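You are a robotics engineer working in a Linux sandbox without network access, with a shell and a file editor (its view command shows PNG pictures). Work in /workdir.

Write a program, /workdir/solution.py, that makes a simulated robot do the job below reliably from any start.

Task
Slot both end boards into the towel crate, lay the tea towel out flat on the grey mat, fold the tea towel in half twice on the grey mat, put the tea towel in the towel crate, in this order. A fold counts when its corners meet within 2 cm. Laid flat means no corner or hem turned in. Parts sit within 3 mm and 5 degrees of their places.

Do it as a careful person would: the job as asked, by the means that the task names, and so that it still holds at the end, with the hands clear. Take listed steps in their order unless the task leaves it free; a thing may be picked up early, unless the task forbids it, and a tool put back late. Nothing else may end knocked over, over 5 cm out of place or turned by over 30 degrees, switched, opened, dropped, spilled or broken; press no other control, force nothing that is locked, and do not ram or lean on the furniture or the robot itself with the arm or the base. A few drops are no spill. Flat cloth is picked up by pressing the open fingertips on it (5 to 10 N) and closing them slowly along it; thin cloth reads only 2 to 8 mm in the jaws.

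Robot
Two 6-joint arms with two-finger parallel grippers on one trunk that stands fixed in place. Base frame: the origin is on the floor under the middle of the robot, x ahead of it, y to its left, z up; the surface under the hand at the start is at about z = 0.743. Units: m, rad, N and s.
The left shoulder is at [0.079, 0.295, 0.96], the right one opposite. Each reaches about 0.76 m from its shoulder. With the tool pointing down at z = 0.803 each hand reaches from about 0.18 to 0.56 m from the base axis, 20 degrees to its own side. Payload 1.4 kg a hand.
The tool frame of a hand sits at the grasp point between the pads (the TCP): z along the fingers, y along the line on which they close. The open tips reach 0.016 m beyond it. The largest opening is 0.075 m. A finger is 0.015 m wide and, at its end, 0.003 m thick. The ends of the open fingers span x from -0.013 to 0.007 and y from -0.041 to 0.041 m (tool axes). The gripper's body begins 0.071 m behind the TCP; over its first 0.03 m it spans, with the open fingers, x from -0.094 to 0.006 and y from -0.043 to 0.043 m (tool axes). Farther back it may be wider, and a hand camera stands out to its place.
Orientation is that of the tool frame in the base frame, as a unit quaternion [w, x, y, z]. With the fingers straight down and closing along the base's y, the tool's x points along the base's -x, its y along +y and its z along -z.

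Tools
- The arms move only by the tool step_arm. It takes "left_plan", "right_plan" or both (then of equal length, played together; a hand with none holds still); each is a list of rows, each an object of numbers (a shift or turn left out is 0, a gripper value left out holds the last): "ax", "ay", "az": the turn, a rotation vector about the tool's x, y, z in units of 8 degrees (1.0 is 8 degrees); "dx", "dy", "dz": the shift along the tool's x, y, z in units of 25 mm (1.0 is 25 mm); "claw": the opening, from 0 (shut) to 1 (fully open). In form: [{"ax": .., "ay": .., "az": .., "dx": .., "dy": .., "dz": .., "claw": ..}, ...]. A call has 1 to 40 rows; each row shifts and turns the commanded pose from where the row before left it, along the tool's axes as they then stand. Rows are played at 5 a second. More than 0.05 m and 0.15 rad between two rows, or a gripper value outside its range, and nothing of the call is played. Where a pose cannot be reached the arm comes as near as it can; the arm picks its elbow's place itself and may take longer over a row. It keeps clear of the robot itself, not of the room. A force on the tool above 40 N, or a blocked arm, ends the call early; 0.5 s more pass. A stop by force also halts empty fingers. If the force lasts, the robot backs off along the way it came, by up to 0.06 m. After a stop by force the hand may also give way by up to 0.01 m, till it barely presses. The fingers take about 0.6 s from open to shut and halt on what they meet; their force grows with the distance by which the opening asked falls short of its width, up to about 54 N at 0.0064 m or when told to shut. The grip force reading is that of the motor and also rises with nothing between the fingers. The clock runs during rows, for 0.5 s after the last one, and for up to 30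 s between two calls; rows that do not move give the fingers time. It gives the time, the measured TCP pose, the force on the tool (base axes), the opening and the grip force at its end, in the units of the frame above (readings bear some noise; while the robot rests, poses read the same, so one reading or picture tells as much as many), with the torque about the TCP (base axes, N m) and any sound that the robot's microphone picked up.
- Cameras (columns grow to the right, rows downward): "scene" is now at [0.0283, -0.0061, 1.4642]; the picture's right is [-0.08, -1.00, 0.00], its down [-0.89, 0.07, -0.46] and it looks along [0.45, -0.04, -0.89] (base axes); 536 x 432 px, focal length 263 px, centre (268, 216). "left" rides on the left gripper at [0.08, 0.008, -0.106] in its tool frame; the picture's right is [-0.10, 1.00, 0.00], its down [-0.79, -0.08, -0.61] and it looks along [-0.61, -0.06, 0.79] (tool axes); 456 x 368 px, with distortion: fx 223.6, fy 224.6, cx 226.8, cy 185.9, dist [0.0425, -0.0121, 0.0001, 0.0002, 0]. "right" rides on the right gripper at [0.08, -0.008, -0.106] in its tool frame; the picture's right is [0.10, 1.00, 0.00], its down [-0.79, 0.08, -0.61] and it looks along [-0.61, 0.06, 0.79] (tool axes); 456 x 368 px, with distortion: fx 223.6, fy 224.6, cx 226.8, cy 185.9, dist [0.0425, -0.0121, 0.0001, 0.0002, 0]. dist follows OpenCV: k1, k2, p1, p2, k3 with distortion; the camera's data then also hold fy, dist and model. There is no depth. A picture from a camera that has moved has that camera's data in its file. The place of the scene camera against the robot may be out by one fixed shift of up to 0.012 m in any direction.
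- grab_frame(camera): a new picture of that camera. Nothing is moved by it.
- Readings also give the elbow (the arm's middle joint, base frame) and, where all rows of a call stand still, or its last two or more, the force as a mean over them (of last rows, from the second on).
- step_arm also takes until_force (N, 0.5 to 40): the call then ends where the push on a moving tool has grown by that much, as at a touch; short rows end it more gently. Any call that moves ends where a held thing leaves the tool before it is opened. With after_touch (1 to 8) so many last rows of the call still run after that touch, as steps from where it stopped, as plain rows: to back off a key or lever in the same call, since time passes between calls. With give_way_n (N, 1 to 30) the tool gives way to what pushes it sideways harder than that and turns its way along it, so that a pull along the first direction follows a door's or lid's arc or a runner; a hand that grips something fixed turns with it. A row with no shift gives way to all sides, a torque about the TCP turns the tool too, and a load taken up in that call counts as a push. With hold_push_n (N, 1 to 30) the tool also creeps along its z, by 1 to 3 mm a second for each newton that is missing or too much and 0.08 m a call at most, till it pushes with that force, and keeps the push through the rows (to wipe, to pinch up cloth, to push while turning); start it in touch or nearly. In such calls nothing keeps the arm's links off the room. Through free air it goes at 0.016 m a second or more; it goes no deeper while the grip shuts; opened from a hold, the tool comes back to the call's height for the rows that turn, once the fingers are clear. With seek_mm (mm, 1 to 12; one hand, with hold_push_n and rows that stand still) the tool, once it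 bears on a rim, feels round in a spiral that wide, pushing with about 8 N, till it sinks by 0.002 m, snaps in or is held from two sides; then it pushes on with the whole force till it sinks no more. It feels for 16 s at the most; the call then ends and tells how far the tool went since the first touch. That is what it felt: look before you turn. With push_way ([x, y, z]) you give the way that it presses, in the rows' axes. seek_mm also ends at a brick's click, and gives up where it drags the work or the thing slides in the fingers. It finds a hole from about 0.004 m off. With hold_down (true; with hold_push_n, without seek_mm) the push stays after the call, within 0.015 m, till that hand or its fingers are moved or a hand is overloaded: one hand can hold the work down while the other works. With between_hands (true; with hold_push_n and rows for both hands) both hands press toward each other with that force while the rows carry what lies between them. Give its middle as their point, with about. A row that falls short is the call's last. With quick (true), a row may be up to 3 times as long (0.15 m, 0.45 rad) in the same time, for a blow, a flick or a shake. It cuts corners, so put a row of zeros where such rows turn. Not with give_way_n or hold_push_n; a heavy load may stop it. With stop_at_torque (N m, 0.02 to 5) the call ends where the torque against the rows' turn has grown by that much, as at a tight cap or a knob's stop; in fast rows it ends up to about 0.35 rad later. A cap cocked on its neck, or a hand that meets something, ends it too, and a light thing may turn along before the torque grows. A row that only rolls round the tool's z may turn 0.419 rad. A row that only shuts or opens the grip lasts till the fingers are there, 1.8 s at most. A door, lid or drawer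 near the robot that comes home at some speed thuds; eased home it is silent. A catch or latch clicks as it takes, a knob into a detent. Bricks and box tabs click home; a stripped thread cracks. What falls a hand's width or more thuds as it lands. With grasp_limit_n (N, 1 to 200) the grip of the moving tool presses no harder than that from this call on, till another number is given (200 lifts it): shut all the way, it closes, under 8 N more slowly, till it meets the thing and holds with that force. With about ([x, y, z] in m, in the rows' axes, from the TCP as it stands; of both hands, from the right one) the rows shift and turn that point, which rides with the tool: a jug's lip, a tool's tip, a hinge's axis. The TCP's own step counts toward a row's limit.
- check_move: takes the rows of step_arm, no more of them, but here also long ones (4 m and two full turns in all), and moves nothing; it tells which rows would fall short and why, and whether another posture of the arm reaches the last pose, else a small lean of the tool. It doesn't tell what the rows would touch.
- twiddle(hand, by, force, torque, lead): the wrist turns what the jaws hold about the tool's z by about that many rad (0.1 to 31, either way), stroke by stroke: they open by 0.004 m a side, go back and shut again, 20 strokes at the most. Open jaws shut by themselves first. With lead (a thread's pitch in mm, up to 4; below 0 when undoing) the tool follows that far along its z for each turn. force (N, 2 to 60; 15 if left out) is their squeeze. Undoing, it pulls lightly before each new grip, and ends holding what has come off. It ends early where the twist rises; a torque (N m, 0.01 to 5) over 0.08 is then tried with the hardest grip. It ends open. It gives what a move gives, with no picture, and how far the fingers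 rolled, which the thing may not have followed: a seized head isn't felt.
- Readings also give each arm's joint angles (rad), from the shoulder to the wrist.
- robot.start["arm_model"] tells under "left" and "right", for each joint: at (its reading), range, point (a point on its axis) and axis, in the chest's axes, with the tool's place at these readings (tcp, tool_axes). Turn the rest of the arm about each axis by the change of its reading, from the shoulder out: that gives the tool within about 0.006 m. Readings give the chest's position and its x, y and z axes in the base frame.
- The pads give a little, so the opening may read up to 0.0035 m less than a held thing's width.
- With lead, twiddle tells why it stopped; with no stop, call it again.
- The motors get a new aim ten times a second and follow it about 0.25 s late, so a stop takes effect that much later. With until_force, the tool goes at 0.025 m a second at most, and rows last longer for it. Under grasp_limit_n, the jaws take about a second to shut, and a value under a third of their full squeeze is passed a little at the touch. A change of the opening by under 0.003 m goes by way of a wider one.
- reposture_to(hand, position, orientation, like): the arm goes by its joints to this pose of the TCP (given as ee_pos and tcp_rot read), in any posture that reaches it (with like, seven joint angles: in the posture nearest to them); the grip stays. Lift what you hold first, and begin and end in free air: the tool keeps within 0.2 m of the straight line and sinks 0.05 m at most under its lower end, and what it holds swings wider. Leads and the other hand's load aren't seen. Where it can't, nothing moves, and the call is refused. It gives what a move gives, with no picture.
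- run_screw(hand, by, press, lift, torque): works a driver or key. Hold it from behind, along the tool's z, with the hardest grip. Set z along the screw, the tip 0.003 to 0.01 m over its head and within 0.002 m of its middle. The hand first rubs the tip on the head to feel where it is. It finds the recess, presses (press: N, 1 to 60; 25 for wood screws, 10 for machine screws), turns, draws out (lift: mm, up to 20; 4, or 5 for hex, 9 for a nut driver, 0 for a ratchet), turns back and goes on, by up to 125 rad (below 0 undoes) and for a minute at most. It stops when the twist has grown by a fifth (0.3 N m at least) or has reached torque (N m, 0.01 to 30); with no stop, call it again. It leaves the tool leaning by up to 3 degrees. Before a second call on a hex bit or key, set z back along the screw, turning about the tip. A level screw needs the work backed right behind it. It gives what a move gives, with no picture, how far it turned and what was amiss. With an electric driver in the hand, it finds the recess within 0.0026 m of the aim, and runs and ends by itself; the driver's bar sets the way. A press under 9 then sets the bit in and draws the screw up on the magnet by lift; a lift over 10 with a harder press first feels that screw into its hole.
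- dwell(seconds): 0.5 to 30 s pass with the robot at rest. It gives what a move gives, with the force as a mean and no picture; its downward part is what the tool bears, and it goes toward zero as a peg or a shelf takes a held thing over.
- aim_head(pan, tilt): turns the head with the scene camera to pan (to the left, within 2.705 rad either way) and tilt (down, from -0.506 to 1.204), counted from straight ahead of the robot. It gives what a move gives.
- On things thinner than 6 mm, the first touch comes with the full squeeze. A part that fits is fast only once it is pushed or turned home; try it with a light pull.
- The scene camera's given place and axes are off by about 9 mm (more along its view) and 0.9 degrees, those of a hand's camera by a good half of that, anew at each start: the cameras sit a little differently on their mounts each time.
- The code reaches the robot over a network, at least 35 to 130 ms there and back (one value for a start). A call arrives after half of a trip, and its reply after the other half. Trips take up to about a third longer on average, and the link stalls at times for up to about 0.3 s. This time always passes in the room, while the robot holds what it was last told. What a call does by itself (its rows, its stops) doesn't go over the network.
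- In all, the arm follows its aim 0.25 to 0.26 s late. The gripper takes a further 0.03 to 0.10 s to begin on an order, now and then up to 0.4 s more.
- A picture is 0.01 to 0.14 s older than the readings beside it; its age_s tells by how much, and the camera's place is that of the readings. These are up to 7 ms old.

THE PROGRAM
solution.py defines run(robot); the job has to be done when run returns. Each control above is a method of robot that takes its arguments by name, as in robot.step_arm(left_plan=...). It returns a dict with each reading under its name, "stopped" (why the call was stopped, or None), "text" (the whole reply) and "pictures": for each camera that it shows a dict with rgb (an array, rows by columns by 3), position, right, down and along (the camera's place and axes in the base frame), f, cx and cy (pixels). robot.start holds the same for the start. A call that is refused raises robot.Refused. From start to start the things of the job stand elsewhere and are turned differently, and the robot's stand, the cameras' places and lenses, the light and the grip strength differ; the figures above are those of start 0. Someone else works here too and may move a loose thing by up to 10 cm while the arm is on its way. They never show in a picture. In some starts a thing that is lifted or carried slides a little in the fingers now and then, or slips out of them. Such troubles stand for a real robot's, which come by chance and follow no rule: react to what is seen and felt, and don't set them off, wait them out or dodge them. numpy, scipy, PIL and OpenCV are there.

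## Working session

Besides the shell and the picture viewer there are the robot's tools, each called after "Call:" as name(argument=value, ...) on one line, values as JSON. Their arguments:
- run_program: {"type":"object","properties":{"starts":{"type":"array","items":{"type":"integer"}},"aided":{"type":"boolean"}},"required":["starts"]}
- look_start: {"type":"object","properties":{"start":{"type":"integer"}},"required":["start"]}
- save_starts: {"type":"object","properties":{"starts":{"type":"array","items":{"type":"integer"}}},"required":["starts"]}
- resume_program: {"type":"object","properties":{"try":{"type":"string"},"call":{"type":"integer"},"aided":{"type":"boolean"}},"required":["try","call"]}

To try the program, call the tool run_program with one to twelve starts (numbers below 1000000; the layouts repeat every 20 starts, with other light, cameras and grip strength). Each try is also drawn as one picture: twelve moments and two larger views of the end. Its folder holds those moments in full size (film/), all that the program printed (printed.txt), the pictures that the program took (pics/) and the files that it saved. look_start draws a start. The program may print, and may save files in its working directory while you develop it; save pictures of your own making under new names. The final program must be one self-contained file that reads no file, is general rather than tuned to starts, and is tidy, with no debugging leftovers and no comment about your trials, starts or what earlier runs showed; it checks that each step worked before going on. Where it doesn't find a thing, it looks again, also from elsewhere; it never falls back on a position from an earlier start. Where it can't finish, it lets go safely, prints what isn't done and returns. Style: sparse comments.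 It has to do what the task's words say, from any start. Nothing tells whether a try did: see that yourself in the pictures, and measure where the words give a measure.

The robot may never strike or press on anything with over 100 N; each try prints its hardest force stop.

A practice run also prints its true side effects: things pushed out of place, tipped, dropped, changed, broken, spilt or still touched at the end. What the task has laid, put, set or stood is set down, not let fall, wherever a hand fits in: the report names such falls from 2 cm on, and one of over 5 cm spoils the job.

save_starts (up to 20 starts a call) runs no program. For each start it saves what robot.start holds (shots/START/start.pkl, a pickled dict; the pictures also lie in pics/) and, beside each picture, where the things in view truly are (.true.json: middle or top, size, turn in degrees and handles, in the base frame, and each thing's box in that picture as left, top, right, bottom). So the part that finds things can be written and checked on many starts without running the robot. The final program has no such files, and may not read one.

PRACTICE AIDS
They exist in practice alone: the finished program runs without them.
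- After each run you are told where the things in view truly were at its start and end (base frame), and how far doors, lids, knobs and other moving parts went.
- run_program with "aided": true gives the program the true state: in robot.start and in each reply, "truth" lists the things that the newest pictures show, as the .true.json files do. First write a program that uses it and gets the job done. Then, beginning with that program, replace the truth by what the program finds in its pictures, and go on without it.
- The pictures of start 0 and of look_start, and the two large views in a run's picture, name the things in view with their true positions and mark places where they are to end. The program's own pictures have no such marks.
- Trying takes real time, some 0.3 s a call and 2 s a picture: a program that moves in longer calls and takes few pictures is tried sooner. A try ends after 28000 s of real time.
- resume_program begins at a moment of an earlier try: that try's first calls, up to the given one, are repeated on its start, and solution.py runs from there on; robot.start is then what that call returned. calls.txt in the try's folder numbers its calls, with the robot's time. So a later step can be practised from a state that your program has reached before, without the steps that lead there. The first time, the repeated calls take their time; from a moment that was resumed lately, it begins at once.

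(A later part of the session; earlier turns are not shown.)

```bash
cd /workdir && cat src/c_edges.py src/d_world.py
```

```text
# ---------------------------------------------------------------- edge fitting

COLOURS = {"table": (140, 176, 212), "mat": (88, 95, 101), "wood": (226, 188, 124),
           "board": (225, 228, 228), "room": (150, 145, 135)}
SIDE_SHADE = {"wood": (0.66, 0.56, 0.42), "board": (0.72, 0.72, 0.72), "mat": (0.9, 0.9, 0.9), "table": (0.9, 0.9, 0.9)}


class Box:
    """A block of some material; it belongs to a part, in whose frame it is given."""

    def __init__(self, part, material, centre, size, fine=False):
        self.part, self.material, self.fine = part, material, fine
        self.centre, self.half = np.array(centre, float), np.array(size, float) / 2

    def edges(self):
        for axis in range(3):
            for u, v in ((-1, -1), (-1, 1), (1, -1), (1, 1)):
                a, b = np.roll([-1, u, v], axis), np.roll([1, u, v], axis)
                if self.half[2] > 0.003 or min(a[2], b[2]) > 0:
                    yield self.centre + a * self.half, self.centre + b * self.half


def first_hit(boxes, frames, origin, rays):
    """Depth and expected log colour of what each ray meets first."""
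    depth = np.full(len(rays), np.inf)
    colour = np.tile(np.log(COLOURS["room"]), (len(rays), 1))
    for box in boxes:
        frame = frames[box.part]
        start = apply(inverse(frame), origin) - box.centre
        way = rays @ frame[:3, :3]
        way[np.abs(way) < 1e-9] = 1e-9
        near = (-np.sign(way) * box.half - start) / way
        far = (np.sign(way) * box.half - start) / way
        entry = near.max(1)
        hit = (entry < far.min(1)) & (entry > 0) & (entry < depth)
        depth[hit] = entry[hit]
        sideways = np.abs(frame[2, :3])[near[hit].argmax(1)] < 0.7
        colour[hit] = np.log(COLOURS[box.material]) + sideways[:, None] * np.log(SIDE_SHADE[box.material])
    return depth, colour


def sample(image, pixels, border=cv2.BORDER_REPLICATE, outside=0):
    pixels = np.asarray(pixels, np.float32)
    flat = pixels.reshape(len(pixels), -1, 2)
    values = cv2.remap(image, flat, None, cv2.INTER_LINEAR, borderMode=border, borderValue=outside)
    return values.reshape(pixels.shape[:-1] + image.shape[2:])


class Matches:
    """Points on the edges of modelled parts, each with the line in the picture on which it was seen."""

    def __init__(self, view, boxes, frames, reach, parts=None, camera=None):
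        self.view = view
        camera = view.pose if camera is None else camera
        self.part, self.point = np.zeros(0, str), np.zeros((0, 3))
        self.pixel = self.normal = np.zeros((0, 2))
        self.expected = self.part
        found = [edge for box in boxes if (parts is None or box.part in parts) and (reach < 5 or not box.fine)
                 for a, b in box.edges() for edge in self.spread(box.part, a, b, frames[box.part], camera)]
        if not found:
            return
        part, point, pixel, normal, depth = map(np.concatenate, zip(*found))
        sides = np.concatenate([pixel, pixel + 1.2 * normal, pixel - 1.2 * normal])
        met, colour = first_hit(boxes, frames, camera[:3, 3], view.rays(sides, camera))
        _, ahead, behind = np.split(colour, 3)
        change = ahead - behind
        keep = (met[:len(pixel)] > depth - 0.001) & (np.linalg.norm(change, axis=1) > 0.3)
        keep &= sample(view.hidden, pixel, cv2.BORDER_CONSTANT, 1) == 0
        if not keep.any():
            return
        part, point, pixel, normal, change = (v[keep] for v in (part, point, pixel, normal, change))
        offset, good = self.search(pixel, normal, change, reach)
        self.expected = part
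        self.part, self.point, self.normal = part[good], point[good], normal[good]
        self.pixel = (pixel + offset[:, None] * normal)[good]

    def spread(self, part, a, b, frame, camera):
        share = np.linspace(0, 1, 25)
        local = apply(inverse(camera) @ frame, a + share[:, None] * (b - a))
        front = local[:, 2] > 0.04
        if front.sum() < 2:
            return
        pixels = self.view.project(local[front], np.eye(4))
        run = np.linalg.norm(pixels - pixels[0], axis=1)
        if run[-1] < 5:
            return
        points = a + np.interp(np.linspace(2.5, run[-1] - 2.5, int(run[-1] / 4)), run, share[front])[:, None] * (b - a)
        local = apply(inverse(camera) @ frame, points)
        along = (pixels[-1] - pixels[0]) / run[-1]
        pixels = self.view.project(local, np.eye(4))
        inside = ((pixels > 4) & (pixels < np.array(self.view.rgb.shape[1::-1]) - 5)).all(1)
        count = int(inside.sum())
        if count:
            yield np.full(count, part), points[inside], pixels[inside], np.tile([-along[1], along[0]], (count, 1)), local[inside, 2]

    def search(self, pixel, normal, change, reach):
        steps = np.arange(-reach - 1.5, reach + 1.6, 0.5)
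        line = pixel[:, None] + steps[None, :, None] * normal[:, None]
        along = (normal[:, ::-1] * [1, -1])[:, None]
        profile = sum(sample(self.view.smooth, line + k * along) for k in (-1.3, 0, 1.3)) / 3
        covered = ndimage.maximum_filter1d(sample(self.view.hidden, line, cv2.BORDER_CONSTANT, 1), 7, axis=1)[:, 3:-3]
        logs = np.log(profile + 4)
        jump = stress_hue(logs[:, 6:] - logs[:, :-6])
        wanted = stress_hue(change)
        size = np.linalg.norm(wanted, axis=1)[:, None]
        agreeing = np.einsum("nsc,nc->ns", jump, wanted) / size
        astray = np.sqrt(np.maximum((jump ** 2).sum(2) - agreeing ** 2, 0))
        score = np.minimum((agreeing - 0.6 * astray) / size, 0.8)
        slope = np.linalg.norm(profile[:, 2:] - profile[:, :-2], axis=2)
        left, middle, right = slope[:, 1:-3], slope[:, 2:-2], slope[:, 3:-1]
        score[(middle < left) | (middle <= right) | (covered > 0)] = 0
        best = (score * (1 - 0.4 * np.abs(steps[3:-3]) / reach)).argmax(1)
        pick = np.arange(len(best)), best
        fraction = 0.5 * (right[pick] - left[pick]) / np.maximum(2 * middle[pick] - left[pick] - right[pick], 1e-6)
        return steps[3:-3][best] + 0.5 * np.clip(fraction, -1, 1), score[pick] > 0.15

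    def misfit(self, frames, camera):
        world = np.zeros_like(self.point)
        for part in np.unique(self.part):
            mine = self.part == part
            world[mine] = apply(frames[part], self.point[mine])
        return ((self.view.project(world, camera) - self.pixel) * self.normal).sum(1)


def stress_hue(logs):
    return logs - 0.55 * logs.mean(-1, keepdims=True)


def robust_fit(misfit, values, scale, rounds=4):
    """Gauss-Newton with Cauchy weights for values that are a priori standard normal; also gives their covariance."""
    errors, identity = misfit(values), np.eye(len(values))
    slopes = np.array([(misfit(values + 0.01 * step) - errors) / 0.01 for step in identity]).T
    for _ in range(rounds):
        weighted = slopes.T * (0.25 / (scale ** 2 + errors ** 2))
        doubt = np.linalg.inv(weighted @ slopes + identity)
        values = values - doubt @ (weighted @ errors + values)
        errors = misfit(values)
    return values, doubt


def align(view, boxes, arrange, count, parts, reaches):
    """Fits count values; arrange turns them into the frames of the parts and the pose of the camera."""
    values = np.zeros(count)
    for reach in reaches:
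        frames, camera = arrange(values)
        matches = Matches(view, boxes, frames, reach, parts, camera)
        values, doubt = robust_fit(lambda v: matches.misfit(*arrange(v)), values, reach / 5)
    return values, doubt, matches


class Fit:
    """Fitted frames and camera, with how well the picture bears them out."""

    def __init__(self, frames, camera, change, doubt, matches):
        self.frames, self.camera, self.change, self.doubt = frames, camera, change, doubt
        self.expected = matches.expected
        self.fitting = matches.part[np.abs(matches.misfit(frames, camera)) < 1.2]

    def count(self, part=None):
        return len(self.fitting) if part is None else int((self.fitting == part).sum())

    def share(self, part=None):
        return self.count(part) / max(len(self.expected) if part is None else (self.expected == part).sum(), 1)


# ---------------------------------------------------------------- the things of the job

TABLE_Z, MAT_Z = 0.74, 0.743
MAT = 0.49
TABLE = np.array([1.2, 0.7])
CRATE = np.array([0.358, 0.252, 0.06])
PLANK = 0.008
SLOT_X = 0.165
BOARD = np.array([0.234, 0.008, 0.066])
BOARDS = ("first board", "second board")
REST = np.array([0.14, 0.08, 0.02])
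TOWEL = np.array([0.45, 0.30])
BALL = np.array([unit(way) for way in itertools.product((-1, 0, 1), repeat=3)])


def furniture():
    boxes = [Box("table", "table", (0, 0, -0.001), (*TABLE, 0.002)),
             Box("mat", "mat", (0, 0, 0.0015), (MAT, MAT, 0.003)),
             Box("crate", "wood", (0, 0, PLANK / 2), (*CRATE[:2], PLANK)),
             Box("rest", "wood", (0, 0, REST[2] / 2), REST),
             *(Box(part, "board", (0, 0, 0), BOARD) for part in BOARDS)]
    for side in (-1, 1):
        boxes.append(Box("crate", "wood", (0, side * (CRATE[1] - PLANK) / 2, CRATE[2] / 2), (CRATE[0], PLANK, CRATE[2])))
        for x in (-SLOT_X - 0.0088, -SLOT_X + 0.0088, SLOT_X - 0.0088, SLOT_X + 0.0088):
            centre = (x, side * (CRATE[1] / 2 - 1.5 * PLANK), (CRATE[2] + PLANK) / 2)
            boxes.append(Box("crate", "wood", centre, (0.0075, PLANK, CRATE[2] - PLANK), fine=True))
    return boxes


def finger_ends(width):
    return np.array([[0.007, side * (width / 2 + 0.0015), 0.0135] for side in (-1, 1)])


def hand_outline(width):
    """Points along the outer edges of the fingers, the gripper's body and the camera, in the tool frame."""
    tip, half = (0, 0.003, TIP), np.array([0, width / 2, 0])
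    lines = [np.linspace(half + tip + np.array([x, 0, 0]), half + root, 12)
             for x, root in ((0.007, (0, 0.032, -0.056)), (-0.008, (-0.08, 0.012, -0.056)), (0, (-0.04, 0.03, -0.056)))]
    lines += [np.linspace((-0.094, 0, -0.071), (-0.094, 0.045, -0.071), 5), np.linspace((0.1, 0.022, -0.09), (0.115, 0.022, -0.115), 4)]
    points = np.vstack(lines)
    return np.vstack([points, points * (1, -1, 1)])


def gripper_mask(view, mount, width):
    """Where the hand's own fingers and body show in its camera."""
    mask = np.zeros(view.rgb.shape[:2], np.uint8)
    shapes = [[(x, y, z) for x, z in ((-0.004, -0.055), (-0.07, -0.055), (-0.02, -0.14)) for y in (-0.07, 0.07)]]
    for side in (-1, 1):
        outline = [(0.006, 0, TIP), (0.006, 0.004, TIP), (-0.013, 0, TIP), (-0.001, 0.019, -0.02), (-0.004, 0.032, -0.056),
                   (-0.004, 0, -0.056), (-0.08, 0, -0.056)]
        shapes.append([(x, side * (width / 2 + y), z) for x, y, z in outline])
    for shape in shapes:
        cv2.fillConvexPoly(mask, cv2.convexHull(np.int32(view.project(np.array(shape), mount).round())), 1)
    return cv2.dilate(mask, np.ones((3, 3)))


def find_fingertips(views, mount, width):
    """Pixels of both fingertips: the fingers are what stays dark in all pictures of a hand's camera."""
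    brightest = np.max([view.smooth.max(2) for view in views], axis=0)
    tips = []
    for column, row in np.int32(views[0].project(finger_ends(width), mount)):
        window = brightest[row - 40:row + 60, column - 45:column + 45]
        finger, ground = np.percentile(window[-20:], 15), np.percentile(window[15:50], 25)
        fine = cv2.resize(window, None, fx=4, fy=4, interpolation=cv2.INTER_LINEAR)
        labels, count = ndimage.label(fine < (finger + ground) / 2)
        if count == 0 or ground < finger + 25:
            return None
        rows, columns = np.nonzero(labels == np.bincount(labels[-80:].ravel(), minlength=2)[1:].argmax() + 1)
        end = rows < rows.min() + 12
        tips.append((np.array([columns[end].mean(), rows.min()]) + 0.5) / 4 - 0.5 + (column - 45, row - 40))
    return np.array(tips)


def largest(mask):
    labels, count = ndimage.label(mask)
    return labels == np.bincount(labels.ravel())[1:].argmax() + 1 if count else np.zeros(mask.shape, bool)


def disc(radius):
    return cv2.getStructuringElement(cv2.MORPH_ELLIPSE, (2 * int(radius) + 1,) * 2)


def morph(mask, operation, radius):
    return cv2.morphologyEx(mask.astype(np.uint8), operation, disc(radius)) > 0


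def hull(mask):
    return cv2.fillConvexPoly(np.zeros(mask.shape, np.uint8), cv2.convexHull(cv2.findNonZero(mask.astype(np.uint8))), 1) > 0


def wooden(rgb):
    return (rgb[..., 1] > 1.25 * rgb[..., 2]) & (rgb[..., 0] > 50)


def reddish(rgb):
    return (rgb[..., 0] > 1.17 * rgb[..., 1] + 5) & (rgb[..., 1] < 1.17 * rgb[..., 2])


class Chart:
    """A picture redrawn as seen from straight above; rows run along x and columns along y."""

    def __init__(self, view, z, centre, size, step):
        self.z, self.step = z, step
        self.origin = np.asarray(centre)[:2] - np.asarray(size) / 2
        cells = np.stack(np.indices(np.int32(np.broadcast_to(size, 2) / step)), -1)
        self.points = self.point(cells)
        self.pixels = view.project(self.points).clip(-9, 9999)
        self.rgb = sample(view.smooth, self.pixels)
        self.seen = sample(view.hidden, self.pixels, cv2.BORDER_CONSTANT, 1) == 0

    def point(self, cells):
        xy = self.origin + self.step * np.asarray(cells, float)
        return np.concatenate([xy, np.full_like(xy[..., :1], self.z)], -1)

    def cell(self, points):
        return (np.asarray(points)[..., :2] - self.origin) / self.step

    def frame(self, mask, area, spread=1.8):
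        """The frame of the rectangle round a region of about that area, its x along the longer side."""
        if not 1 / spread < mask.sum() * self.step ** 2 / area < spread:
            return None
        corners = cv2.boxPoints(cv2.minAreaRect(np.float32(self.points[mask][:, :2])))
        side = max(np.diff(corners[:3], axis=0), key=norm)
        return pose(at(corners.mean(0), TABLE_Z), turn(UP * wrap(heading(side), np.pi)))


class World:
    """Where the things are, and pictures whose cameras have been placed against them."""

    SLIDING = np.array([1, 1, 0, 0, 0, 4.0])

    def __init__(self, body):
        self.body = body
        self.boxes = furniture()
        self.frames = {}
        self.head = np.eye(4)
        self.mount = {}

    def refine(self, view, loose, reaches, sway=np.zeros((6, 6)), fixed=(), mount=np.eye(4)):
        """Fits loose parts (with the spread of each freedom) and the camera (with the root of its covariance)."""
        carrier = view.pose @ inverse(mount)

        def arrange(values):
            frames = dict(self.frames)
            for part, by in zip(loose, values[6:].reshape(-1, 6)):
                by = by * loose[part]
                frames[part] = frames[part] @ pose(by[:3], turn(by[3:]))
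            return frames, nudged(carrier, sway @ values[:6]) @ mount

        boxes = [box for box in self.boxes if box.part in self.frames]
        values, doubt, matches = align(view, boxes, arrange, 6 + 6 * len(loose), (*loose, *fixed), reaches)
        return Fit(*arrange(values), sway @ values[:6], sway @ doubt[:6, :6] @ sway.T, matches)

    def survey(self):
        """Finds the table, the mat and the crate, and sets the scene camera right against them."""
        self.body.park()
        for pan, tilt in ((0.0, 1.1), (-0.2, 1.0), (0.2, 1.0), (0.0, 1.2)):
            self.body.state = self.body.robot.aim_head(pan=pan, tilt=tilt)
            if self.find_furniture(self.body.look("scene")):
                return
        raise Failed("the mat and the crate are not to be seen")

    def find_furniture(self, view):
        rgb = Chart(view, TABLE_Z, (0.55, 0), (0.9, 1.6), 0.004).rgb + 4
        blueness = np.log(rgb[..., 2] / rgb[..., 0])
        blue = largest(morph((blueness > np.percentile(blueness, 90) - 0.14) & (rgb[..., 2] > 100), cv2.MORPH_OPEN, 1))
        if not blue.any():
            return False
        view.smooth *= np.float32(COLOURS["table"] / np.median(rgb[blue] - 4, axis=0))
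        chart = Chart(view, TABLE_Z, (0.55, 0), (0.9, 1.6), 0.004)
        table = hull(blue)
        dark = largest(morph(table & (chart.rgb.max(2) < 135) & ~wooden(chart.rgb), cv2.MORPH_OPEN, 2))
        found = {"table": chart.frame(table, TABLE.prod()), "mat": chart.frame(dark, MAT ** 2)}
        if any(frame is None for frame in found.values()):
            return False
        self.frames.update(found)
        if not self.find_wood(view):
            return False
        loose = dict.fromkeys(("table", "mat", "crate"), 0.03 * self.SLIDING)
        fit = self.refine(view, loose, (14, 7, 3, 2), np.diag([0.008] * 3 + [0.012] * 3))
        self.frames, self.head = fit.frames, inverse(view.told) @ fit.camera
        return min(fit.share("mat"), fit.share("crate")) > 0.4

    def find_wood(self, view):
        """Roughly places the crate and the board rest: the two wooden things on the table."""
        high, low = (Chart(view, TABLE_Z + z, (0.55, 0), (0.9, 1.6), 0.004) for z in (0.035, 0.012))
        on_table = self.within("table", low.points, TABLE / 2 + 0.008)
        crate = high.frame(largest(morph(wooden(high.rgb) & on_table, cv2.MORPH_OPEN, 4)), CRATE[:2].prod())
        if crate is None:
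            return False
        self.frames["crate"] = crate
        rest = wooden(low.rgb) & self.within("table", low.points, TABLE / 2 - 0.015) & ~self.within("crate", low.points, CRATE[:2] / 2 + 0.07)
        rest = largest(morph(morph(rest, cv2.MORPH_OPEN, 1), cv2.MORPH_CLOSE, 6))
        rest = low.frame(rest, 0.7 * REST[:2].prod(), spread=2.5)
        if rest is not None:
            self.frames["rest"] = rest
        return True

    def find_crate(self, view):
        if self.find_wood(view):
            fit = self.refine(view, {"crate": 0.03 * self.SLIDING}, (10, 5, 3, 2))
            self.frames = fit.frames
            if fit.share("crate") > 0.3:
                return
        raise Failed("the crate is not to be seen")

    def cover_arms(self, view, hands):
        for hand in hands:
            for *centre, radius in self.body.arms[hand].balls(self.body.tool(hand), self.body.width(hand)):
                ring = centre + 1.1 * radius * BALL
                if apply(inverse(view.pose), ring)[:, 2].min() > 0.01:
                    cv2.fillConvexPoly(view.hidden, cv2.convexHull(np.int32(view.project(ring).clip(-3000, 3000))), 1)

    def off_things(self, tool, width):
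        """How far a hand stays from the walls of the crate and from the boards."""
        points = apply(tool, hand_outline(width))
        gaps = []
        for box in self.boxes:
            if box.part in self.frames and box.half[2] > 0.005 and not box.fine:
                beyond = np.abs(apply(inverse(self.frames[box.part]), points) - box.centre) - box.half
                gaps.append((np.linalg.norm(np.maximum(beyond, 0), axis=1) + np.minimum(beyond.max(1), 0)).min())
        return min(gaps)

    def within(self, part, points, half):
        return (np.abs(apply(inverse(self.frames[part]), points)[..., :2]) < half).all(-1)

    def balance(self, view):
        """Takes the colour cast out of a picture by the mat and the table in it."""
        pixels = np.stack(np.meshgrid(*(np.arange(2, n, 6) for n in view.rgb.shape[1::-1])), -1).reshape(-1, 2)
        pixels = pixels[view.hidden[pixels[:, 1], pixels[:, 0]] == 0]
        points = view.on_level(pixels, TABLE_Z)
        expected = np.where(self.within("mat", points, MAT / 2)[:, None], COLOURS["mat"], COLOURS["table"])
        gains = np.log(expected / (view.smooth[pixels[:, 1], pixels[:, 0]] + 1))[self.within("table", points, TABLE / 2)]
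        gain = np.zeros(3)
        for radius in (0.4, 0.2, 0.12):
            near = np.abs(gains - gain).max(1, initial=0) < radius
            if near.sum() > 30:
                gain = np.median(gains[near], axis=0)
        view.smooth *= np.float32(np.exp(gain))

    def overview(self):
        view = self.body.look("scene")
        view.pose = view.told @ self.head
        self.cover_arms(view, HANDS)
        self.balance(view)
        return view

    def peek(self, hand):
        return self.place(hand, self.body.look(hand), self.body.told(hand), self.body.width(hand), [OTHER[hand]])

    def place(self, hand, view, told, width, others=()):
        """Finds where a hand's camera was from the furniture it shows, and lets the arm learn from that."""
        drift, mount = self.body.drift[hand], self.mount[hand]
        view.pose = drift.true(told) @ mount
        view.hidden = gripper_mask(view, mount, width)
        self.cover_arms(view, others)
        self.balance(view)
        uncovered = view.hidden
        view.hidden = uncovered | morph(reddish(view.smooth), cv2.MORPH_DILATE, 14)
        fit = self.refine(view, {"crate": 0.002 * self.SLIDING}, (22, 11, 5, 3, 2)[2 * drift.settled:],
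                          np.linalg.cholesky(drift.covariance(told)), ("mat", "table"), mount)
        view.hidden = uncovered
        view.agreement = fit.share()
        if fit.count() > 50 and fit.share() > 0.45:
            drift.learn(told, fit.change, fit.doubt)
            view.pose = fit.camera
        return view

    def calibrate(self):
        """Shows each hand's camera the mat from several postures."""
        body, shots = self.body, {hand: [] for hand in HANDS}
        stances = [(0.33, 0.30, 0.97, -0.2, 0.0), (0.50, 0.27, 0.92, -1.3, 0.2), (0.42, 0.17, 0.92, 0.8, 0.0),
                   (0.36, 0.19, 0.92, -1.6, 0.1), (0.50, 0.17, 0.92, -0.2, 0.3), (0.48, 0.44, 0.92, 0.0, 0.0), (0.36, 0.44, 0.92, 0.2, 0.0)]
        for number, (x, y, z, yaw, lean) in enumerate(stances):
            body.travel({hand: body.in_reach(hand, pose((x, SIDE[hand] * y, z), downward(SIDE[hand] * yaw, lean, -0.6 * SIDE[hand])))
                         for hand in HANDS}, width=OPENING)
            for hand in HANDS:
                shots[hand].append((body.look(hand), body.told(hand), body.width(hand)))
            if number >= 5 and all([self.find_mount(hand, shots[hand]) for hand in HANDS]):
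                break
        for hand in HANDS:
            self.find_drift(hand, shots[hand])

    def find_drift(self, hand, shots):
        """Fits the pictures in turn, from other guesses for the wrist's error till they agree well."""
        body, trials = self.body, []
        for number, wrist in enumerate(itertools.product((0.0, 0.06, -0.06), repeat=2)):
            body.drift[hand] = Drift(body.arms[hand], wrist)
            first = (number + 1) % len(shots)
            trials.append((np.mean([self.place(hand, *shot).agreement for shot in shots[first:] + shots[:first]]), body.drift[hand]))
            if trials[-1][0] > 0.72:
                break
        note('drift', hand, [round(float(t[0]), 2) for t in trials])
        body.drift[hand] = max(trials, key=lambda trial: trial[0])[1]
        body.drift[hand].settled = True

    def find_mount(self, hand, shots):
        view, told, width = shots[0]
        mount = self.mount[hand] = inverse(told) @ view.told
        tips = find_fingertips([shot[0] for shot in shots], mount, width)
        if tips is None:
            return False
        spread = np.repeat([0.005, 0.008], 3)
        fit = optimize.least_squares(
            lambda v: np.r_[(view.project(finger_ends(width), nudged(mount, v * spread)) - tips).ravel() / 0.3, v], np.zeros(6))
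        if fit.cost < 20:
            self.mount[hand] = nudged(mount, fit.x * spread)
        return fit.cost < 20
```

```bash
cd /workdir && cat src/e_boards.py
```

```text
# ---------------------------------------------------------------- the end boards

ON_ITS_FACE = turn((np.pi / 2, 0, 0))
HALF_TURN = pose((0, 0, 0), turn(np.pi * UP))
LEAD = BOARD / 2 * (1, 0, -1)
TRAIL = BOARD / 2 * (-1, 0, -1)
SEAT = CRATE[2] - PLANK


def whiteness(rgb):
    return np.maximum(rgb[..., 0] - 2.0 * np.ptp(rgb, axis=-1), 0)


def bright_bars(chart, allowed, width, count):
    """The middles and headings of the clearest white bars of a board's length and that width."""
    side = int(norm(chart.seen.shape))
    white = np.float32(np.minimum(whiteness(chart.rgb), 190) * chart.seen)
    long, wide = int(BOARD[0] / chart.step), int(width / chart.step)
    best, headings = np.zeros(white.shape, np.float32), np.zeros(white.shape)
    for degrees in np.arange(0, 180, 1.5 if wide < 10 else 5):
        warp = cv2.getRotationMatrix2D(np.float32(white.shape[::-1]) / 2, float(degrees), 1)
        warp[:, 2] += (side - np.array(white.shape[::-1])) / 2
        lines = cv2.blur(cv2.warpAffine(white, warp, (side, side)), (long, 1))
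        beside = (np.roll(lines, wide // 2 + 3, 0) + np.roll(lines, -(wide // 2 + 3), 0)) / 2
        score = cv2.erode(lines, np.ones(((wide - 2) * 3 // 4 | 1, 1))) - 0.8 * beside
        score = cv2.warpAffine(score, warp, white.shape[::-1], flags=cv2.WARP_INVERSE_MAP | cv2.INTER_LINEAR) * allowed
        headings[score > best] = np.radians(90 - degrees)
        best = np.maximum(best, score)
    for _ in range(count):
        cell = np.unravel_index(best.argmax(), best.shape)
        if best[cell] < 35:
            return
        middle, way = chart.points[cell], level(headings[cell])
        yield middle, headings[cell]
        offsets = chart.points - middle
        best[(np.abs(offsets @ way) < BOARD[0]) & (np.abs(offsets @ np.cross(UP, way)) < 0.012 + width)] = 0


def upright(frame):
    return abs(frame[2, 2]) > 0.9


def edge_grip(along, lean):
    """A hand on a board's top edge, in the board's frame; its camera is over the leading end."""
    return pose((along, 0, BOARD[2] / 2 - 0.009), downward(np.pi, lean, 0.0))


SLOTTING_GRIP = edge_grip(0.04, np.radians(28))
CARRYING_GRIPS = [edge_grip(along, lean) for along in (0.03, 0.0, -0.03) for lean in (0.15, 0.0, -0.2, 0.35, -0.4)]


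def in_slot(offsets, depths, roll):
    """A board in a slot's frame; offsets: along, and across at either end; depths: of its two lower corners."""
    along, lead, trail = offsets
    rotation = turn(UP * (lead - trail) / BOARD[0]) @ turn((0, (depths[0] - depths[1]) / BOARD[0], 0)) @ turn((roll, 0, 0))
    return pose((LEAD[0] + along, lead, -depths[0]) - rotation @ LEAD, rotation)


class Joiner:
    """Brings the boards from their rest by way of the mat into the slots of the crate."""

    STANDING = np.array([0.012, 0.008, 0.0002, 0.01, 0.001, 0.04])
    LYING = np.array([0.012, 0.006, 0.012, 0.08, 0.05, 0.05])
    IN_HAND = np.array([0.006, 0.001, 0.0002, 0.003, 0.003, 0.01])
    ROLL = 0.25

    def __init__(self, world):
        self.world, self.body = world, world.body
        self.part = self.hand = self.grip = self.offsets = None

    def likeness(self, view, fit, part):
        """How well a fitted board matches the picture, by its edges and by its colour."""
        frame = fit.frames[part]
        heights = np.full(5, 0.5) if self.world.within("crate", frame[:3, 3], CRATE[:2] / 2) and upright(frame) else np.linspace(-0.1, 0.42, 5)
        spots = np.array(list(itertools.product(np.linspace(-0.46, 0.46, 16), (0,), heights))) * BOARD
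        pixels = view.project(apply(frame, spots))
        rgb = sample(view.smooth, pixels)[sample(view.hidden, pixels, cv2.BORDER_CONSTANT, 1) == 0]
        pale = (np.ptp(rgb, axis=1) < 0.22 * rgb.max(1)) & (rgb.min(1) > 95) & (rgb[:, 0] < 1.12 * rgb[:, 1])
        return fit.share(part) * (pale.sum() / max(len(pale), 20)) ** 2

    def find(self):
        """Looks over the table; returns the boards that show."""
        world = self.world
        self.body.park()
        view = world.overview()
        for part in BOARDS:
            world.frames.pop(part, None)
        world.find_crate(view)
        guesses = [shifted(slot, UP * (BOARD[2] / 2 - SEAT)) for slot in self.slots()]
        for rotation, height, width in ((np.eye(3), BOARD[2], BOARD[1]), (ON_ITS_FACE, BOARD[1], BOARD[2])):
            chart = Chart(view, MAT_Z + height, world.frames["table"][:3, 3], TABLE[::-1], 0.002)
            allowed = world.within("table", view.on_level(chart.pixels, TABLE_Z), TABLE / 2 - 0.025)
            for middle, angle in bright_bars(chart, allowed, width, 5):
                guesses.append(pose(middle - UP * height / 2, turn(angle * UP) @ rotation))
        found = []
        for part in BOARDS:
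            fits = []
            for guess in guesses:
                world.frames[part] = guess
                fit = world.refine(view, {part: self.STANDING if upright(guess) else self.LYING}, (3, 2, 1.5))
                if all(norm(apply(inverse(world.frames[other]), fit.frames[part][:3, 3]) / (5, 1, 2)) > 0.03 for other in found):
                    fits.append((self.likeness(view, fit, part), fit.frames[part]))
            note('  fits', [(round(float(a), 2), mm(f[:3, 3])) for a, f in fits if a > .15])
            likeness, world.frames[part] = max(fits, key=lambda option: option[0], default=(0, None))
            if likeness < 0.3:
                del world.frames[part]
                break
            found.append(part)
        return found

    def slots(self):
        """The frames of both slots at the crate's rim, the farther first, with y pointing out of the crate."""
        slots = [self.world.frames["crate"] @ pose((side * SLOT_X, 0, CRATE[2]), turn(-side * np.pi / 2 * UP)) for side in (-1, 1)]
        return sorted(slots, key=lambda slot: -slot[0, 3])

    def seated(self, part, slot, within=0.008):
        ends = apply(inverse(slot) @ self.world.frames[part], [(side * BOARD[0] / 2, 0, 0) for side in (-1, 1)])
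        return upright(self.world.frames[part]) and np.abs(np.abs(ends) - (BOARD[0] / 2, 0, SEAT - BOARD[2] / 2)).max() < within

    def sight(self, hand, loose, reaches):
        """Refits loose parts in a hand's camera, and sets them where they lie as seen from that hand."""
        world = self.world
        view = world.peek(hand)
        fit = world.refine(view, loose, reaches)
        note('  sight', {part: (fit.count(part), round(float(fit.share(part)), 2)) for part in loose}, truth_of('end board'), truth_of('towel crate')[:1])
        for part in loose:
            if fit.count(part) < 15 or fit.share(part) < 0.25:
                raise Failed(f"the {part} is not where it was expected")
        back = self.body.tool(hand) @ world.mount[hand] @ inverse(view.pose)
        world.frames.update({part: back @ fit.frames[part] for part in loose})

    def grip_for(self, hand, part, grips):
        """The roomiest of these grips on a board, whichever way round that is taken."""
        body, options = self.body, []
        for flip, spin, grip in itertools.product((0, np.pi), (np.eye(4), HALF_TURN), grips):
            frame = self.world.frames[part] @ pose((0, 0, 0), turn((flip, 0, 0))) @ spin
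            tools = [shifted(frame @ grip, UP * rise) for rise in (0, 0.06)]
            if tools[0][2, 2] < -0.5:
                room = min(min(body.room(hand, tool) - 0.03, 10 * body.off_trunk(hand, tool, 0.016), 0.1) for tool in tools)
                options.append((room * (2 + SIDE[hand] * frame[1, 0]), frame, grip))
        room, frame, grip = max(options, key=lambda option: option[0], default=(-1, None, None))
        return (frame, grip) if room > 0 else None

    def take(self, hand, part, frame, grip, width=0.03):
        body, frames = self.body, self.world.frames
        frames[part] = frame
        body.travel({hand: shifted(frame @ grip, UP * 0.06)}, width=0.05)
        self.sight(hand, {part: self.STANDING if upright(frame) else self.LYING}, (16, 8, 4, 2))
        goal = shifted(frames[part] @ grip, -body.astray(hand))
        width += np.clip(2 * body.off_trunk(hand, goal, width) - 0.004, -0.015, 0)
        body.jaws({hand: width})
        body.move(hand, shifted(goal, UP * 0.035), speed=0.05)
        body.move(hand, goal, speed=0.05)
        body.step({hand: [(goal, share * width) for share in (0.75, 0.5, 0.3, 0, 0)]})
        note('took', hand, body.width(hand), mm((body.tool(hand) - frames[part] @ grip)[:3, 3]))
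        if body.width(hand) < 0.003:
            raise Failed(f"the {hand} hand has missed the {part}")
        self.part, self.hand = part, hand
        self.grip = shifted(grip, ((inverse(frames[part]) @ body.tool(hand)) - grip)[:3, 3] * (1 - np.abs(grip[:3, 1])))

    def held(self):
        if self.body.width(self.hand) < 0.003:
            raise Failed(f"the {self.part} has slipped out of the hand")
        self.world.frames[self.part] = self.body.tool(self.hand) @ inverse(self.grip)
        return self.world.frames[self.part]

    def bring(self, *frames, speed=0.15):
        foot = apply(inverse(self.grip), (LEAD + TRAIL) / 2)
        self.body.move(self.hand, *(self.body.in_reach(self.hand, frame @ self.grip, foot) for frame in frames), speed=speed)
        return self.held()

    def carry(self, goal):
        arm = self.body.arms[self.hand]
        start, end = (pose(at(frame[:3, 3], max(frame[2, 3], 0.862)), frame[:3, :3]) for frame in (self.held(), goal))
        self.bring(start, speed=0.08)
        between = [arm.forward(joints) @ inverse(self.grip) for joints in np.linspace(arm.joints(start @ self.grip), arm.joints(end @ self.grip), 7)]
        return self.bring(*(pose(at(frame[:3, 3], end[2, 3]), frame[:3, :3]) for frame in between[1:-1]), end, goal)

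    def release(self):
        body, hand = self.body, self.hand
        here = body.tool(hand)
        body.step({hand: [(here, None)] + [(here, width) for width in (0.006, 0.009, 0.012, 0.012, 0.02, 0.03)]})
        self.hand = None
        body.move(hand, body.in_reach(hand, shifted(here, UP * 0.05)), speed=0.08)

    def stand(self):
        """Stands the held board on the mat, where either hand can take it."""
        mat = self.world.frames["mat"]
        self.world.frames[self.part] = pose(at(mat[:3, 3] + (-0.085, 0.045, 0), MAT_Z + BOARD[2] / 2), turn(2.2 * UP))
        goal, _ = self.grip_for(self.hand, self.part, [self.grip]) or (None, None)
        if goal is None:
            raise Failed("the mat is out of reach")
        self.carry(shifted(goal, UP * 0.015))
        self.bring(shifted(goal, -UP * self.body.sink(self.hand, 2)), speed=0.03)
        note('stood', mm((self.held() - goal)[:3, 3]), self.body.force(self.hand))
        self.release()

    def ease(self, slot, wanted, depths, roll, steps=1, until=None):
        """Presses the board toward these depths and works it sideways to the wanted offsets, or till a corner has dropped in."""
        for _ in range(steps):
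            ends = apply(inverse(slot) @ self.held(), [LEAD, TRAIL])
            error = np.nan_to_num(np.array(wanted, float) / 1000 - (ends[0, 0] - LEAD[0], *ends[:, 1]))
            if steps > 1 and (np.abs(error).max() < 0.0008 or until is not None and ends[until, 2] < -0.0065):
                break
            self.offsets += error.clip(-0.0025, 0.0025) if steps > 1 else error
            self.bring(slot @ in_slot(self.offsets, np.array(depths) / 1000, roll), speed=0.03)
        ends = apply(inverse(slot) @ self.held(), [LEAD, TRAIL])
        note('  ease', wanted, depths, _, mm(self.offsets), mm([ends[0, 0] - LEAD[0], *ends[:, 1]]), mm(-ends[:, 2]), [t for t in truth_of('end board') if norm(np.array(t[0]) / 1000 - slot[:3, 3]) < .1], truth_of('towel crate')[:1])
        return -ends[:, 2]

    def feel_in(self, slot, sweep):
        """Leans the board onto one lower edge and wipes first its leading corner, then the trailing one, into the slots."""
        self.ease(slot, (-3.5, sweep + 1, sweep + 3), (-7, -35), self.ROLL)
        self.ease(slot, (-3.5, sweep + 1, sweep + 3), (17, -13), self.ROLL)
        self.ease(slot, (-3.5, -sweep, sweep + 3), (17, -13), self.ROLL, 6, until=0)
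        self.ease(slot, (sweep, None, sweep + 3), (17, -13), self.ROLL, 4)
        self.ease(slot, (None, None, None), (17, 17), self.ROLL)
        self.ease(slot, (None, None, -sweep), (17, 17), self.ROLL, 8, until=1)
        self.offsets[0] -= 0.003
        return self.ease(slot, (None, 0, 0), (30, 30), 0.0).min() > 0.012

    def insert(self, number):
        body, hand = self.body, self.hand
        hover = in_slot(np.zeros(3), (-0.016, -0.016), self.ROLL)
        self.carry(self.slots()[number] @ hover)
        for sweep in (1.5, 2.5, 4):
            self.held()
            self.sight(hand, {self.part: self.IN_HAND, "crate": 0.006 * World.SLIDING}, (12, 6, 3, 2))
            self.grip = inverse(self.world.frames[self.part]) @ body.tool(hand)
            note('  grip', mm(10 * (self.grip - SLOTTING_GRIP)[:3, 3]), np.degrees(turn_vector(self.grip[:3, :3] @ SLOTTING_GRIP[:3, :3].T)), mm(body.astray(hand)))
            slot = self.slots()[number]
            ends = apply(inverse(slot) @ body.aim(hand) @ inverse(self.grip), [LEAD, TRAIL])
            self.offsets = np.array([ends[0, 0] - LEAD[0], *ends[:, 1]])
            if self.feel_in(slot, sweep):
                break
            self.bring(slot @ in_slot(self.offsets, (-0.008, -0.008), 0), slot @ hover, speed=0.05)
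        else:
            raise Failed(f"the {self.part} does not find its slots")
        home = 1000 * (SEAT + body.sink(hand, 10))
        self.offsets /= 2
        if self.ease(slot, (None, None, None), (home, home), 0.0).min() < SEAT - 0.01:
            raise Failed(f"the {self.part} sticks in its slots")
        self.release()

    def advance(self):
        """Does the next thing that is due; True once both boards sit in the crate."""
        parts, slots = self.find(), self.slots()
        free = [number for number, slot in enumerate(slots) if not any(self.seated(part, slot) for part in parts)]
        loose = [part for part in parts if not any(self.seated(part, slot) for slot in slots)]
        note('boards', [mm(self.world.frames[part][:3, 3]) for part in parts], free, truth_of('end board'))
        if not free:
            return True
        if not loose:
            raise Failed("no loose board is to be seen")
        part = min(loose, key=lambda part: self.world.frames[part][1, 3] - self.world.frames[part][0, 3])
        hold = self.grip_for("right", part, [SLOTTING_GRIP])
        if hold:
            self.take("right", part, *hold)
            self.insert(free[0])
            return False
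        for hand in HANDS:
            hold = self.grip_for(hand, part, CARRYING_GRIPS)
            if hold:
                self.take(hand, part, *hold)
                self.stand()
                return False
        raise Failed(f"the {part} is out of reach")

    def put_down(self):
        if self.hand and self.body.width(self.hand) > 0.003:
            self.stand()
        self.hand = None
```

```bash
cd /workdir && cat src/e_outline.py src/f_cloth.py
```

```text
# ---------------------------------------------------------------- seeing the towel

CLOTH_Z = MAT_Z + 0.002
STRIPE = 0.0375


class Corner:
    """A corner of the towel's outline, with the way along its middle into the cloth."""

    def __init__(self, point, inward, quality):
        self.point, self.inward, self.quality = point, inward, quality


class Outline:
    """The towel in a chart: its area, its rim and those corners at which two hems meet."""

    def __init__(self, chart):
        self.chart, rgb = chart, chart.rgb
        red = reddish(rgb) & chart.seen
        warmth = rgb[..., 0] / (rgb[..., 2] + 1)
        light = ((rgb[..., 0] > 145) & (warmth > 0.87) | (rgb[..., 0] > 70) & (warmth > 1.02)) & ~wooden(rgb)
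        mask = (red | light) & chart.seen & morph(red, cv2.MORPH_DILATE, 0.034 / chart.step)
        mask = ndimage.binary_fill_holes(morph(mask, cv2.MORPH_CLOSE, 0.005 / chart.step))
        labels, count = ndimage.label(morph(mask, cv2.MORPH_OPEN, 1))
        stripes = ndimage.sum(red, labels, np.arange(count + 1)) * chart.step ** 2
        self.mask = (labels > 0) & (stripes > max(1e-4, 0.05 * stripes[1:].max(initial=0)))[labels]
        self.points = chart.points[self.mask]
        self.area = len(self.points) * chart.step ** 2
        self.clear = ~morph(np.pad(~chart.seen[1:-1, 1:-1], 1, constant_values=True), cv2.MORPH_DILATE, 3)
        self.loops = [loop[:, 0, ::-1] for loop in cv2.findContours(self.mask.astype(np.uint8), cv2.RETR_EXTERNAL, cv2.CHAIN_APPROX_NONE)[0]]
        self.rim = chart.point(np.concatenate([np.zeros((0, 2)), *(loop[self.clear[tuple(loop.T)]] for loop in self.loops)]))
        self.redness = np.log((rgb[..., 0] + 4) / (rgb[..., 1] + 4))
        self.corners = [corner for loop in self.loops for corner in self.corners_of(loop)]

    def weave(self, point, radius):
        """The direction of the stripes round a point, times four, as a complex number that is 1 long where they agree."""
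        offsets = (self.points - point)[:, :2]
        near = np.linalg.norm(offsets, axis=1) < radius
        if near.sum() < 20:
            return 0j
        redness = self.redness[self.mask][near]
        angles = np.linspace(0, np.pi, 24, endpoint=False)
        waves = np.exp(2j * np.pi / STRIPE * offsets[near] @ np.array([np.cos(angles), np.sin(angles)]))
        power = np.abs((redness - redness.mean()) @ waves) ** 4 + 1e-12
        return power @ np.exp(4j * angles) / power.sum()

    def corners_of(self, loop):
        points = ndimage.gaussian_filter1d(self.chart.point(loop), 1.0, axis=0, mode="wrap")
        run = np.r_[0, np.cumsum(np.linalg.norm(np.diff(points, axis=0), axis=1))]
        even = np.searchsorted(run, np.arange(0, run[-1], 0.002))
        points, clear = points[even], self.clear[tuple(loop[even].T)]
        if len(points) < 60:
            return
        ahead, behind = np.roll(points, -12, 0) - points, points - np.roll(points, 12, 0)
        bend = -np.arctan2(np.cross(behind, ahead)[:, 2], (behind * ahead).sum(1)) * np.sign(cv2.contourArea(np.float32(loop[:, ::-1]), True))
        for index in np.nonzero((bend > 0.9) & (bend == ndimage.maximum_filter1d(bend, 21, mode="wrap")))[0]:
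            if not clear[np.arange(index - 14, index + 15) % len(points)].all():
                continue
            sides = [(index + way * np.arange(4, 22)) % len(points) for way in (1, -1)]
            sides = [points[side[clear[side]]] for side in sides]
            ways = [np.linalg.svd(side - side.mean(0))[2][0] for side in sides]
            ways = [way * np.sign(way @ (side[-1] - side[0])) for way, side in zip(ways, sides)]
            if abs(ways[0] @ ways[1]) > 0.5:
                continue
            along = np.linalg.lstsq(np.c_[ways[0], -ways[1]], sides[1].mean(0) - sides[0].mean(0), rcond=None)[0][0]
            tip, inward = sides[0].mean(0) + along * ways[0], unit(ways[0] + ways[1])
            weave = self.weave(tip + 0.035 * inward, 0.048)
            twist = abs(np.angle(-weave * np.exp(-4j * heading(inward)))) / 4
            faults = np.array([ways[0] @ ways[1] / 0.35, twist / 0.2, norm(tip - points[index]) / 0.012, max(0.45 - abs(weave), 0) / 0.3])
            quality = float(np.exp(-faults @ faults))
            if quality > 0.1:
                yield Corner(tip, inward, quality)


# ---------------------------------------------------------------- handling cloth

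PINCH = np.array([0.0, 0.0, TIP])
V = dict(width=0.045, margin=0.006, inset=0.012, kind=1, push=8.0, skim=0.0, sweep=0.5, edge=0.006, tilt=0.0)


def tips_at(point, rotation):
    return pose(point - rotation @ PINCH, rotation)


class Hold:
    """A pinch: one finger stays at point while the other comes in to it along inward; mark is the rim point it is aimed by."""

    def __init__(self, point, inward, width, mark=None, cost=0.0, sides=(-1, 1)):
        self.point, self.inward, self.width, self.mark, self.cost = at(point, MAT_Z), inward, width, mark, cost
        self.sides, self.rotation, self.balls = sides, None, None

    def pose(self, opened=1.0, rise=0.0):
        lift = rise + 0.007 * abs(self.rotation[2, 0])
        return tips_at(self.point - self.inward * opened * self.width / 2 + UP * lift, self.rotation)


class Hands:
    """What the two hands can do with cloth."""

    def __init__(self, world):
        self.world, self.body = world, world.body

    def tip(self, hand):
        return apply(self.body.tool(hand), PINCH)

    def holds(self, hand):
        return EMPTY < self.body.width(hand) < 0.025

    def outline(self):
        return Outline(Chart(self.world.overview(), CLOTH_Z, self.world.frames["table"][:3, 3] - (0.04, 0, 0), (0.78, 1.2), 0.002))

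    def close_up(self, hand, point):
        return Outline(Chart(self.world.peek(hand), CLOTH_Z, point, 0.22, 0.001))

    def posed(self, hand, holds, tilt=0.0):
        """The ways in which the hand can take these holds."""
        arm, drift, able = self.body.arms[hand], self.body.drift[hand], []
        for hold, side, lean in itertools.product(holds, (-1, 1), np.radians(range(-20, 41, 5))):
            option = copy.copy(hold)
            option.sides = np.array([side])
            option.rotation = turn(tilt * np.cross(hold.inward, UP)) @ downward(heading(hold.inward) + side * np.pi / 2, lean)
            if side not in hold.sides or arm.room(option.pose()) < 0:
                continue
            told = drift.told(option.pose())
            reach = min(arm.room(shifted(told, by)) for by in (UP * 0.02, UP * 0.02 + hold.inward * hold.width / 2))
            if reach < 0.05:
                continue
            room = min(arm.off_trunk(shifted(told, -UP * 0.015), hold.width), self.world.off_things(option.pose(), hold.width))
            if room > 0.004:
                option.balls = arm.balls(option.pose(0.5), hold.width)
                option.cost += (lean - 0.1) ** 2 + 30 * max(0.02 - room, 0) + 2 * max(0.15 - reach, 0) + 0.03 * arm.joints(told)[5] ** 2
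                able.append(option)
        return able

    def choose(self, holds, tilt=0.0):
        """The cheapest hold for each hand that keeps the arms apart, and the cost; None if there is none."""
        able = {hand: self.posed(hand, options, tilt) for hand, options in holds.items()}
        if not all(able.values()):
            return None, np.inf
        balls = [np.array([hold.balls for hold in able[hand]] if hand in able else
                          [self.body.arms[hand].balls(self.body.tool(hand), self.body.width(hand))]) for hand in HANDS]
        left, right = (np.array([hold.cost for hold in able[hand]] if hand in able else [0.0]) for hand in HANDS)
        room = apart(balls[0][:, None], balls[1][None])
        cost = np.where(room > 0.004, left[:, None] + right[None] + 30 * np.maximum(0.025 - room, 0), np.inf)
        best = dict(zip(HANDS, np.unravel_index(cost.argmin(), cost.shape)))
        return ({hand: able[hand][best[hand]] for hand in able} if np.isfinite(cost.min()) else None), cost.min()

    def chosen(self, holds, tilt=0.0):
        holds, _ = self.choose(holds, tilt)
        if holds is None:
            raise Failed("the towel is out of reach")
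        return holds

    def aim(self, hand, hold):
        """Sets a hold right by a look from close by."""
        outline, mark = self.close_up(hand, hold.point), hold.mark
        corners = [corner for corner in outline.corners if norm(corner.point - mark.point) < 0.025 and corner.inward @ mark.inward > 0.8]
        offsets = outline.points - mark.point
        near = (np.abs(offsets @ np.cross(UP, mark.inward)) < 0.012) & (np.abs(offsets @ mark.inward) < 0.03)
        if mark.quality > 0 and corners:
            shift = corners[0].point - mark.point
        elif near.any():
            shift = mark.inward * max((offsets[near] @ mark.inward).min(), -0.012)
        else:
            raise Failed("the towel is no longer where it was seen")
        hold.point, hold.mark = hold.point + shift, Corner(mark.point + shift, mark.inward, mark.quality)

    def pinch(self, holds, tries=3):
        """Presses the open fingertips on the cloth, shuts them and lifts a little; a hand that gets none tries wider."""
        body, tracks = self.body, {}
        above = {hand: body.in_reach(hand, hold.pose(rise=0.06), PINCH) for hand, hold in holds.items()}
        if all(gap(body.tool(hand), above[hand])[0] < 0.07 and gap(body.tool(hand), above[hand])[1] < 0.4 for hand in holds):
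            body.follow({hand: [tool] for hand, tool in above.items()}, width=OPENING)
        else:
            body.travel(above, width=OPENING)
        for hand, hold in holds.items():
            self.aim(hand, hold)
            sink = body.sink(hand, V['push'])
            tracks[hand] = ([(hold.pose(1, rise), hold.width) for rise in (0.008, 0, -sink / 2, -sink, -sink, -sink)]
                            + [(hold.pose(share, -sink), share * hold.width) for share in (*np.linspace(1, 0, 8)[1:], 0)]
                            + [(hold.pose(0, rise), 0) for rise in (-sink / 2, 0.005, 0.02)])
        body.follow({hand: [hold.pose(rise=0.02)] for hand, hold in holds.items()}, 0.07, width={hand: hold.width for hand, hold in holds.items()})
        body.step(tracks)
        note('pinch', {h: (mm(v.point), round(np.degrees(heading(v.inward))), round(v.width, 3), round(float(v.mark.quality), 2), round(float(v.inward @ v.mark.inward), 1), V['push'], V['margin'], body.width(h)) for h, v in holds.items()})
        missed = {hand: hold for hand, hold in holds.items() if body.width(hand) < 0.0013}
        if missed and tries > 1:
            body.jaws(dict.fromkeys(missed, 0.04))
            for hold in missed.values():
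                wider = min(0.012, OPENING - hold.width)
                hold.point, hold.width = hold.point + hold.inward * wider + hold.mark.inward * 0.003, hold.width + wider
            self.pinch(missed, tries - 1)
        self.check(holds)

    def check(self, hands):
        for hand in hands:
            if not self.holds(hand):
                raise Failed(f"the {hand} hand holds no cloth")

    def carry(self, lines, rotations, speed=0.18):
        """Leads the fingertips through lists of points while the hands turn evenly to their rotations."""
        body, paths = self.body, {}
        for hand, line in lines.items():
            start, end = body.aim(hand), pose(line[-1], rotations[hand])
            paths[hand] = [body.in_reach(hand, tips_at(np.array(point), blend(start, end, count / len(line))[:3, :3]), PINCH)
                           for count, point in enumerate(line, 1)]
        body.follow(paths, speed=speed)
        self.check(paths)

    def span(self):
        return norm(self.tip("left") - self.tip("right"))

    def tauten(self):
        """Draws the hands apart till the cloth between them is taut; returns its span."""
        body, way = self.body, unit(self.tip("left") - self.tip("right"))
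        for _ in range(20):
            body.step({hand: [(shifted(body.aim(hand), SIDE[hand] * 0.012 * way), None)] for hand in HANDS})
            self.check(HANDS)
            lag = (body.astray("right") - body.astray("left")) @ way
            if lag > 0.011 or self.span() > norm(TOWEL):
                break
        body.step({hand: [(shifted(body.aim(hand), -SIDE[hand] * (lag / 2 + 0.004) * way), None)] for hand in HANDS})
        note('taut', lag, self.span())
        return self.span()

    def rise(self, hands, by=0.06):
        body = self.body
        body.follow({hand: [body.in_reach(hand, shifted(body.aim(hand), UP * by), PINCH)] for hand in hands}, speed=0.12)

    def let_go(self, hands):
        self.body.jaws(dict.fromkeys(hands, 0.045))
        self.rise(hands)

    def unpinch(self, holds, sweep=0.0):
        """Sets pinched cloth down and lets its pleat out again; sweep strokes on outward by so many widths."""
        tracks = {}
        for hand, hold in holds.items():
            low = V['skim'] - self.body.sink(hand, 1)
            tracks[hand] = ([(hold.pose(0, rise), None) for rise in (0.004, low, low)]
                            + [(hold.pose(share, low), share * hold.width) for share in np.linspace(0, 1, 6)[1:]]
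                            + [(hold.pose(1 + 2 * sweep * share, 0.008), None) for share in (0.25, 0.5, 0.75, 1, 1)]
                            + [(hold.pose(1 + 2 * sweep, 0.02), None)])
        self.body.step(tracks)
        self.rise(holds, 0.045)
```

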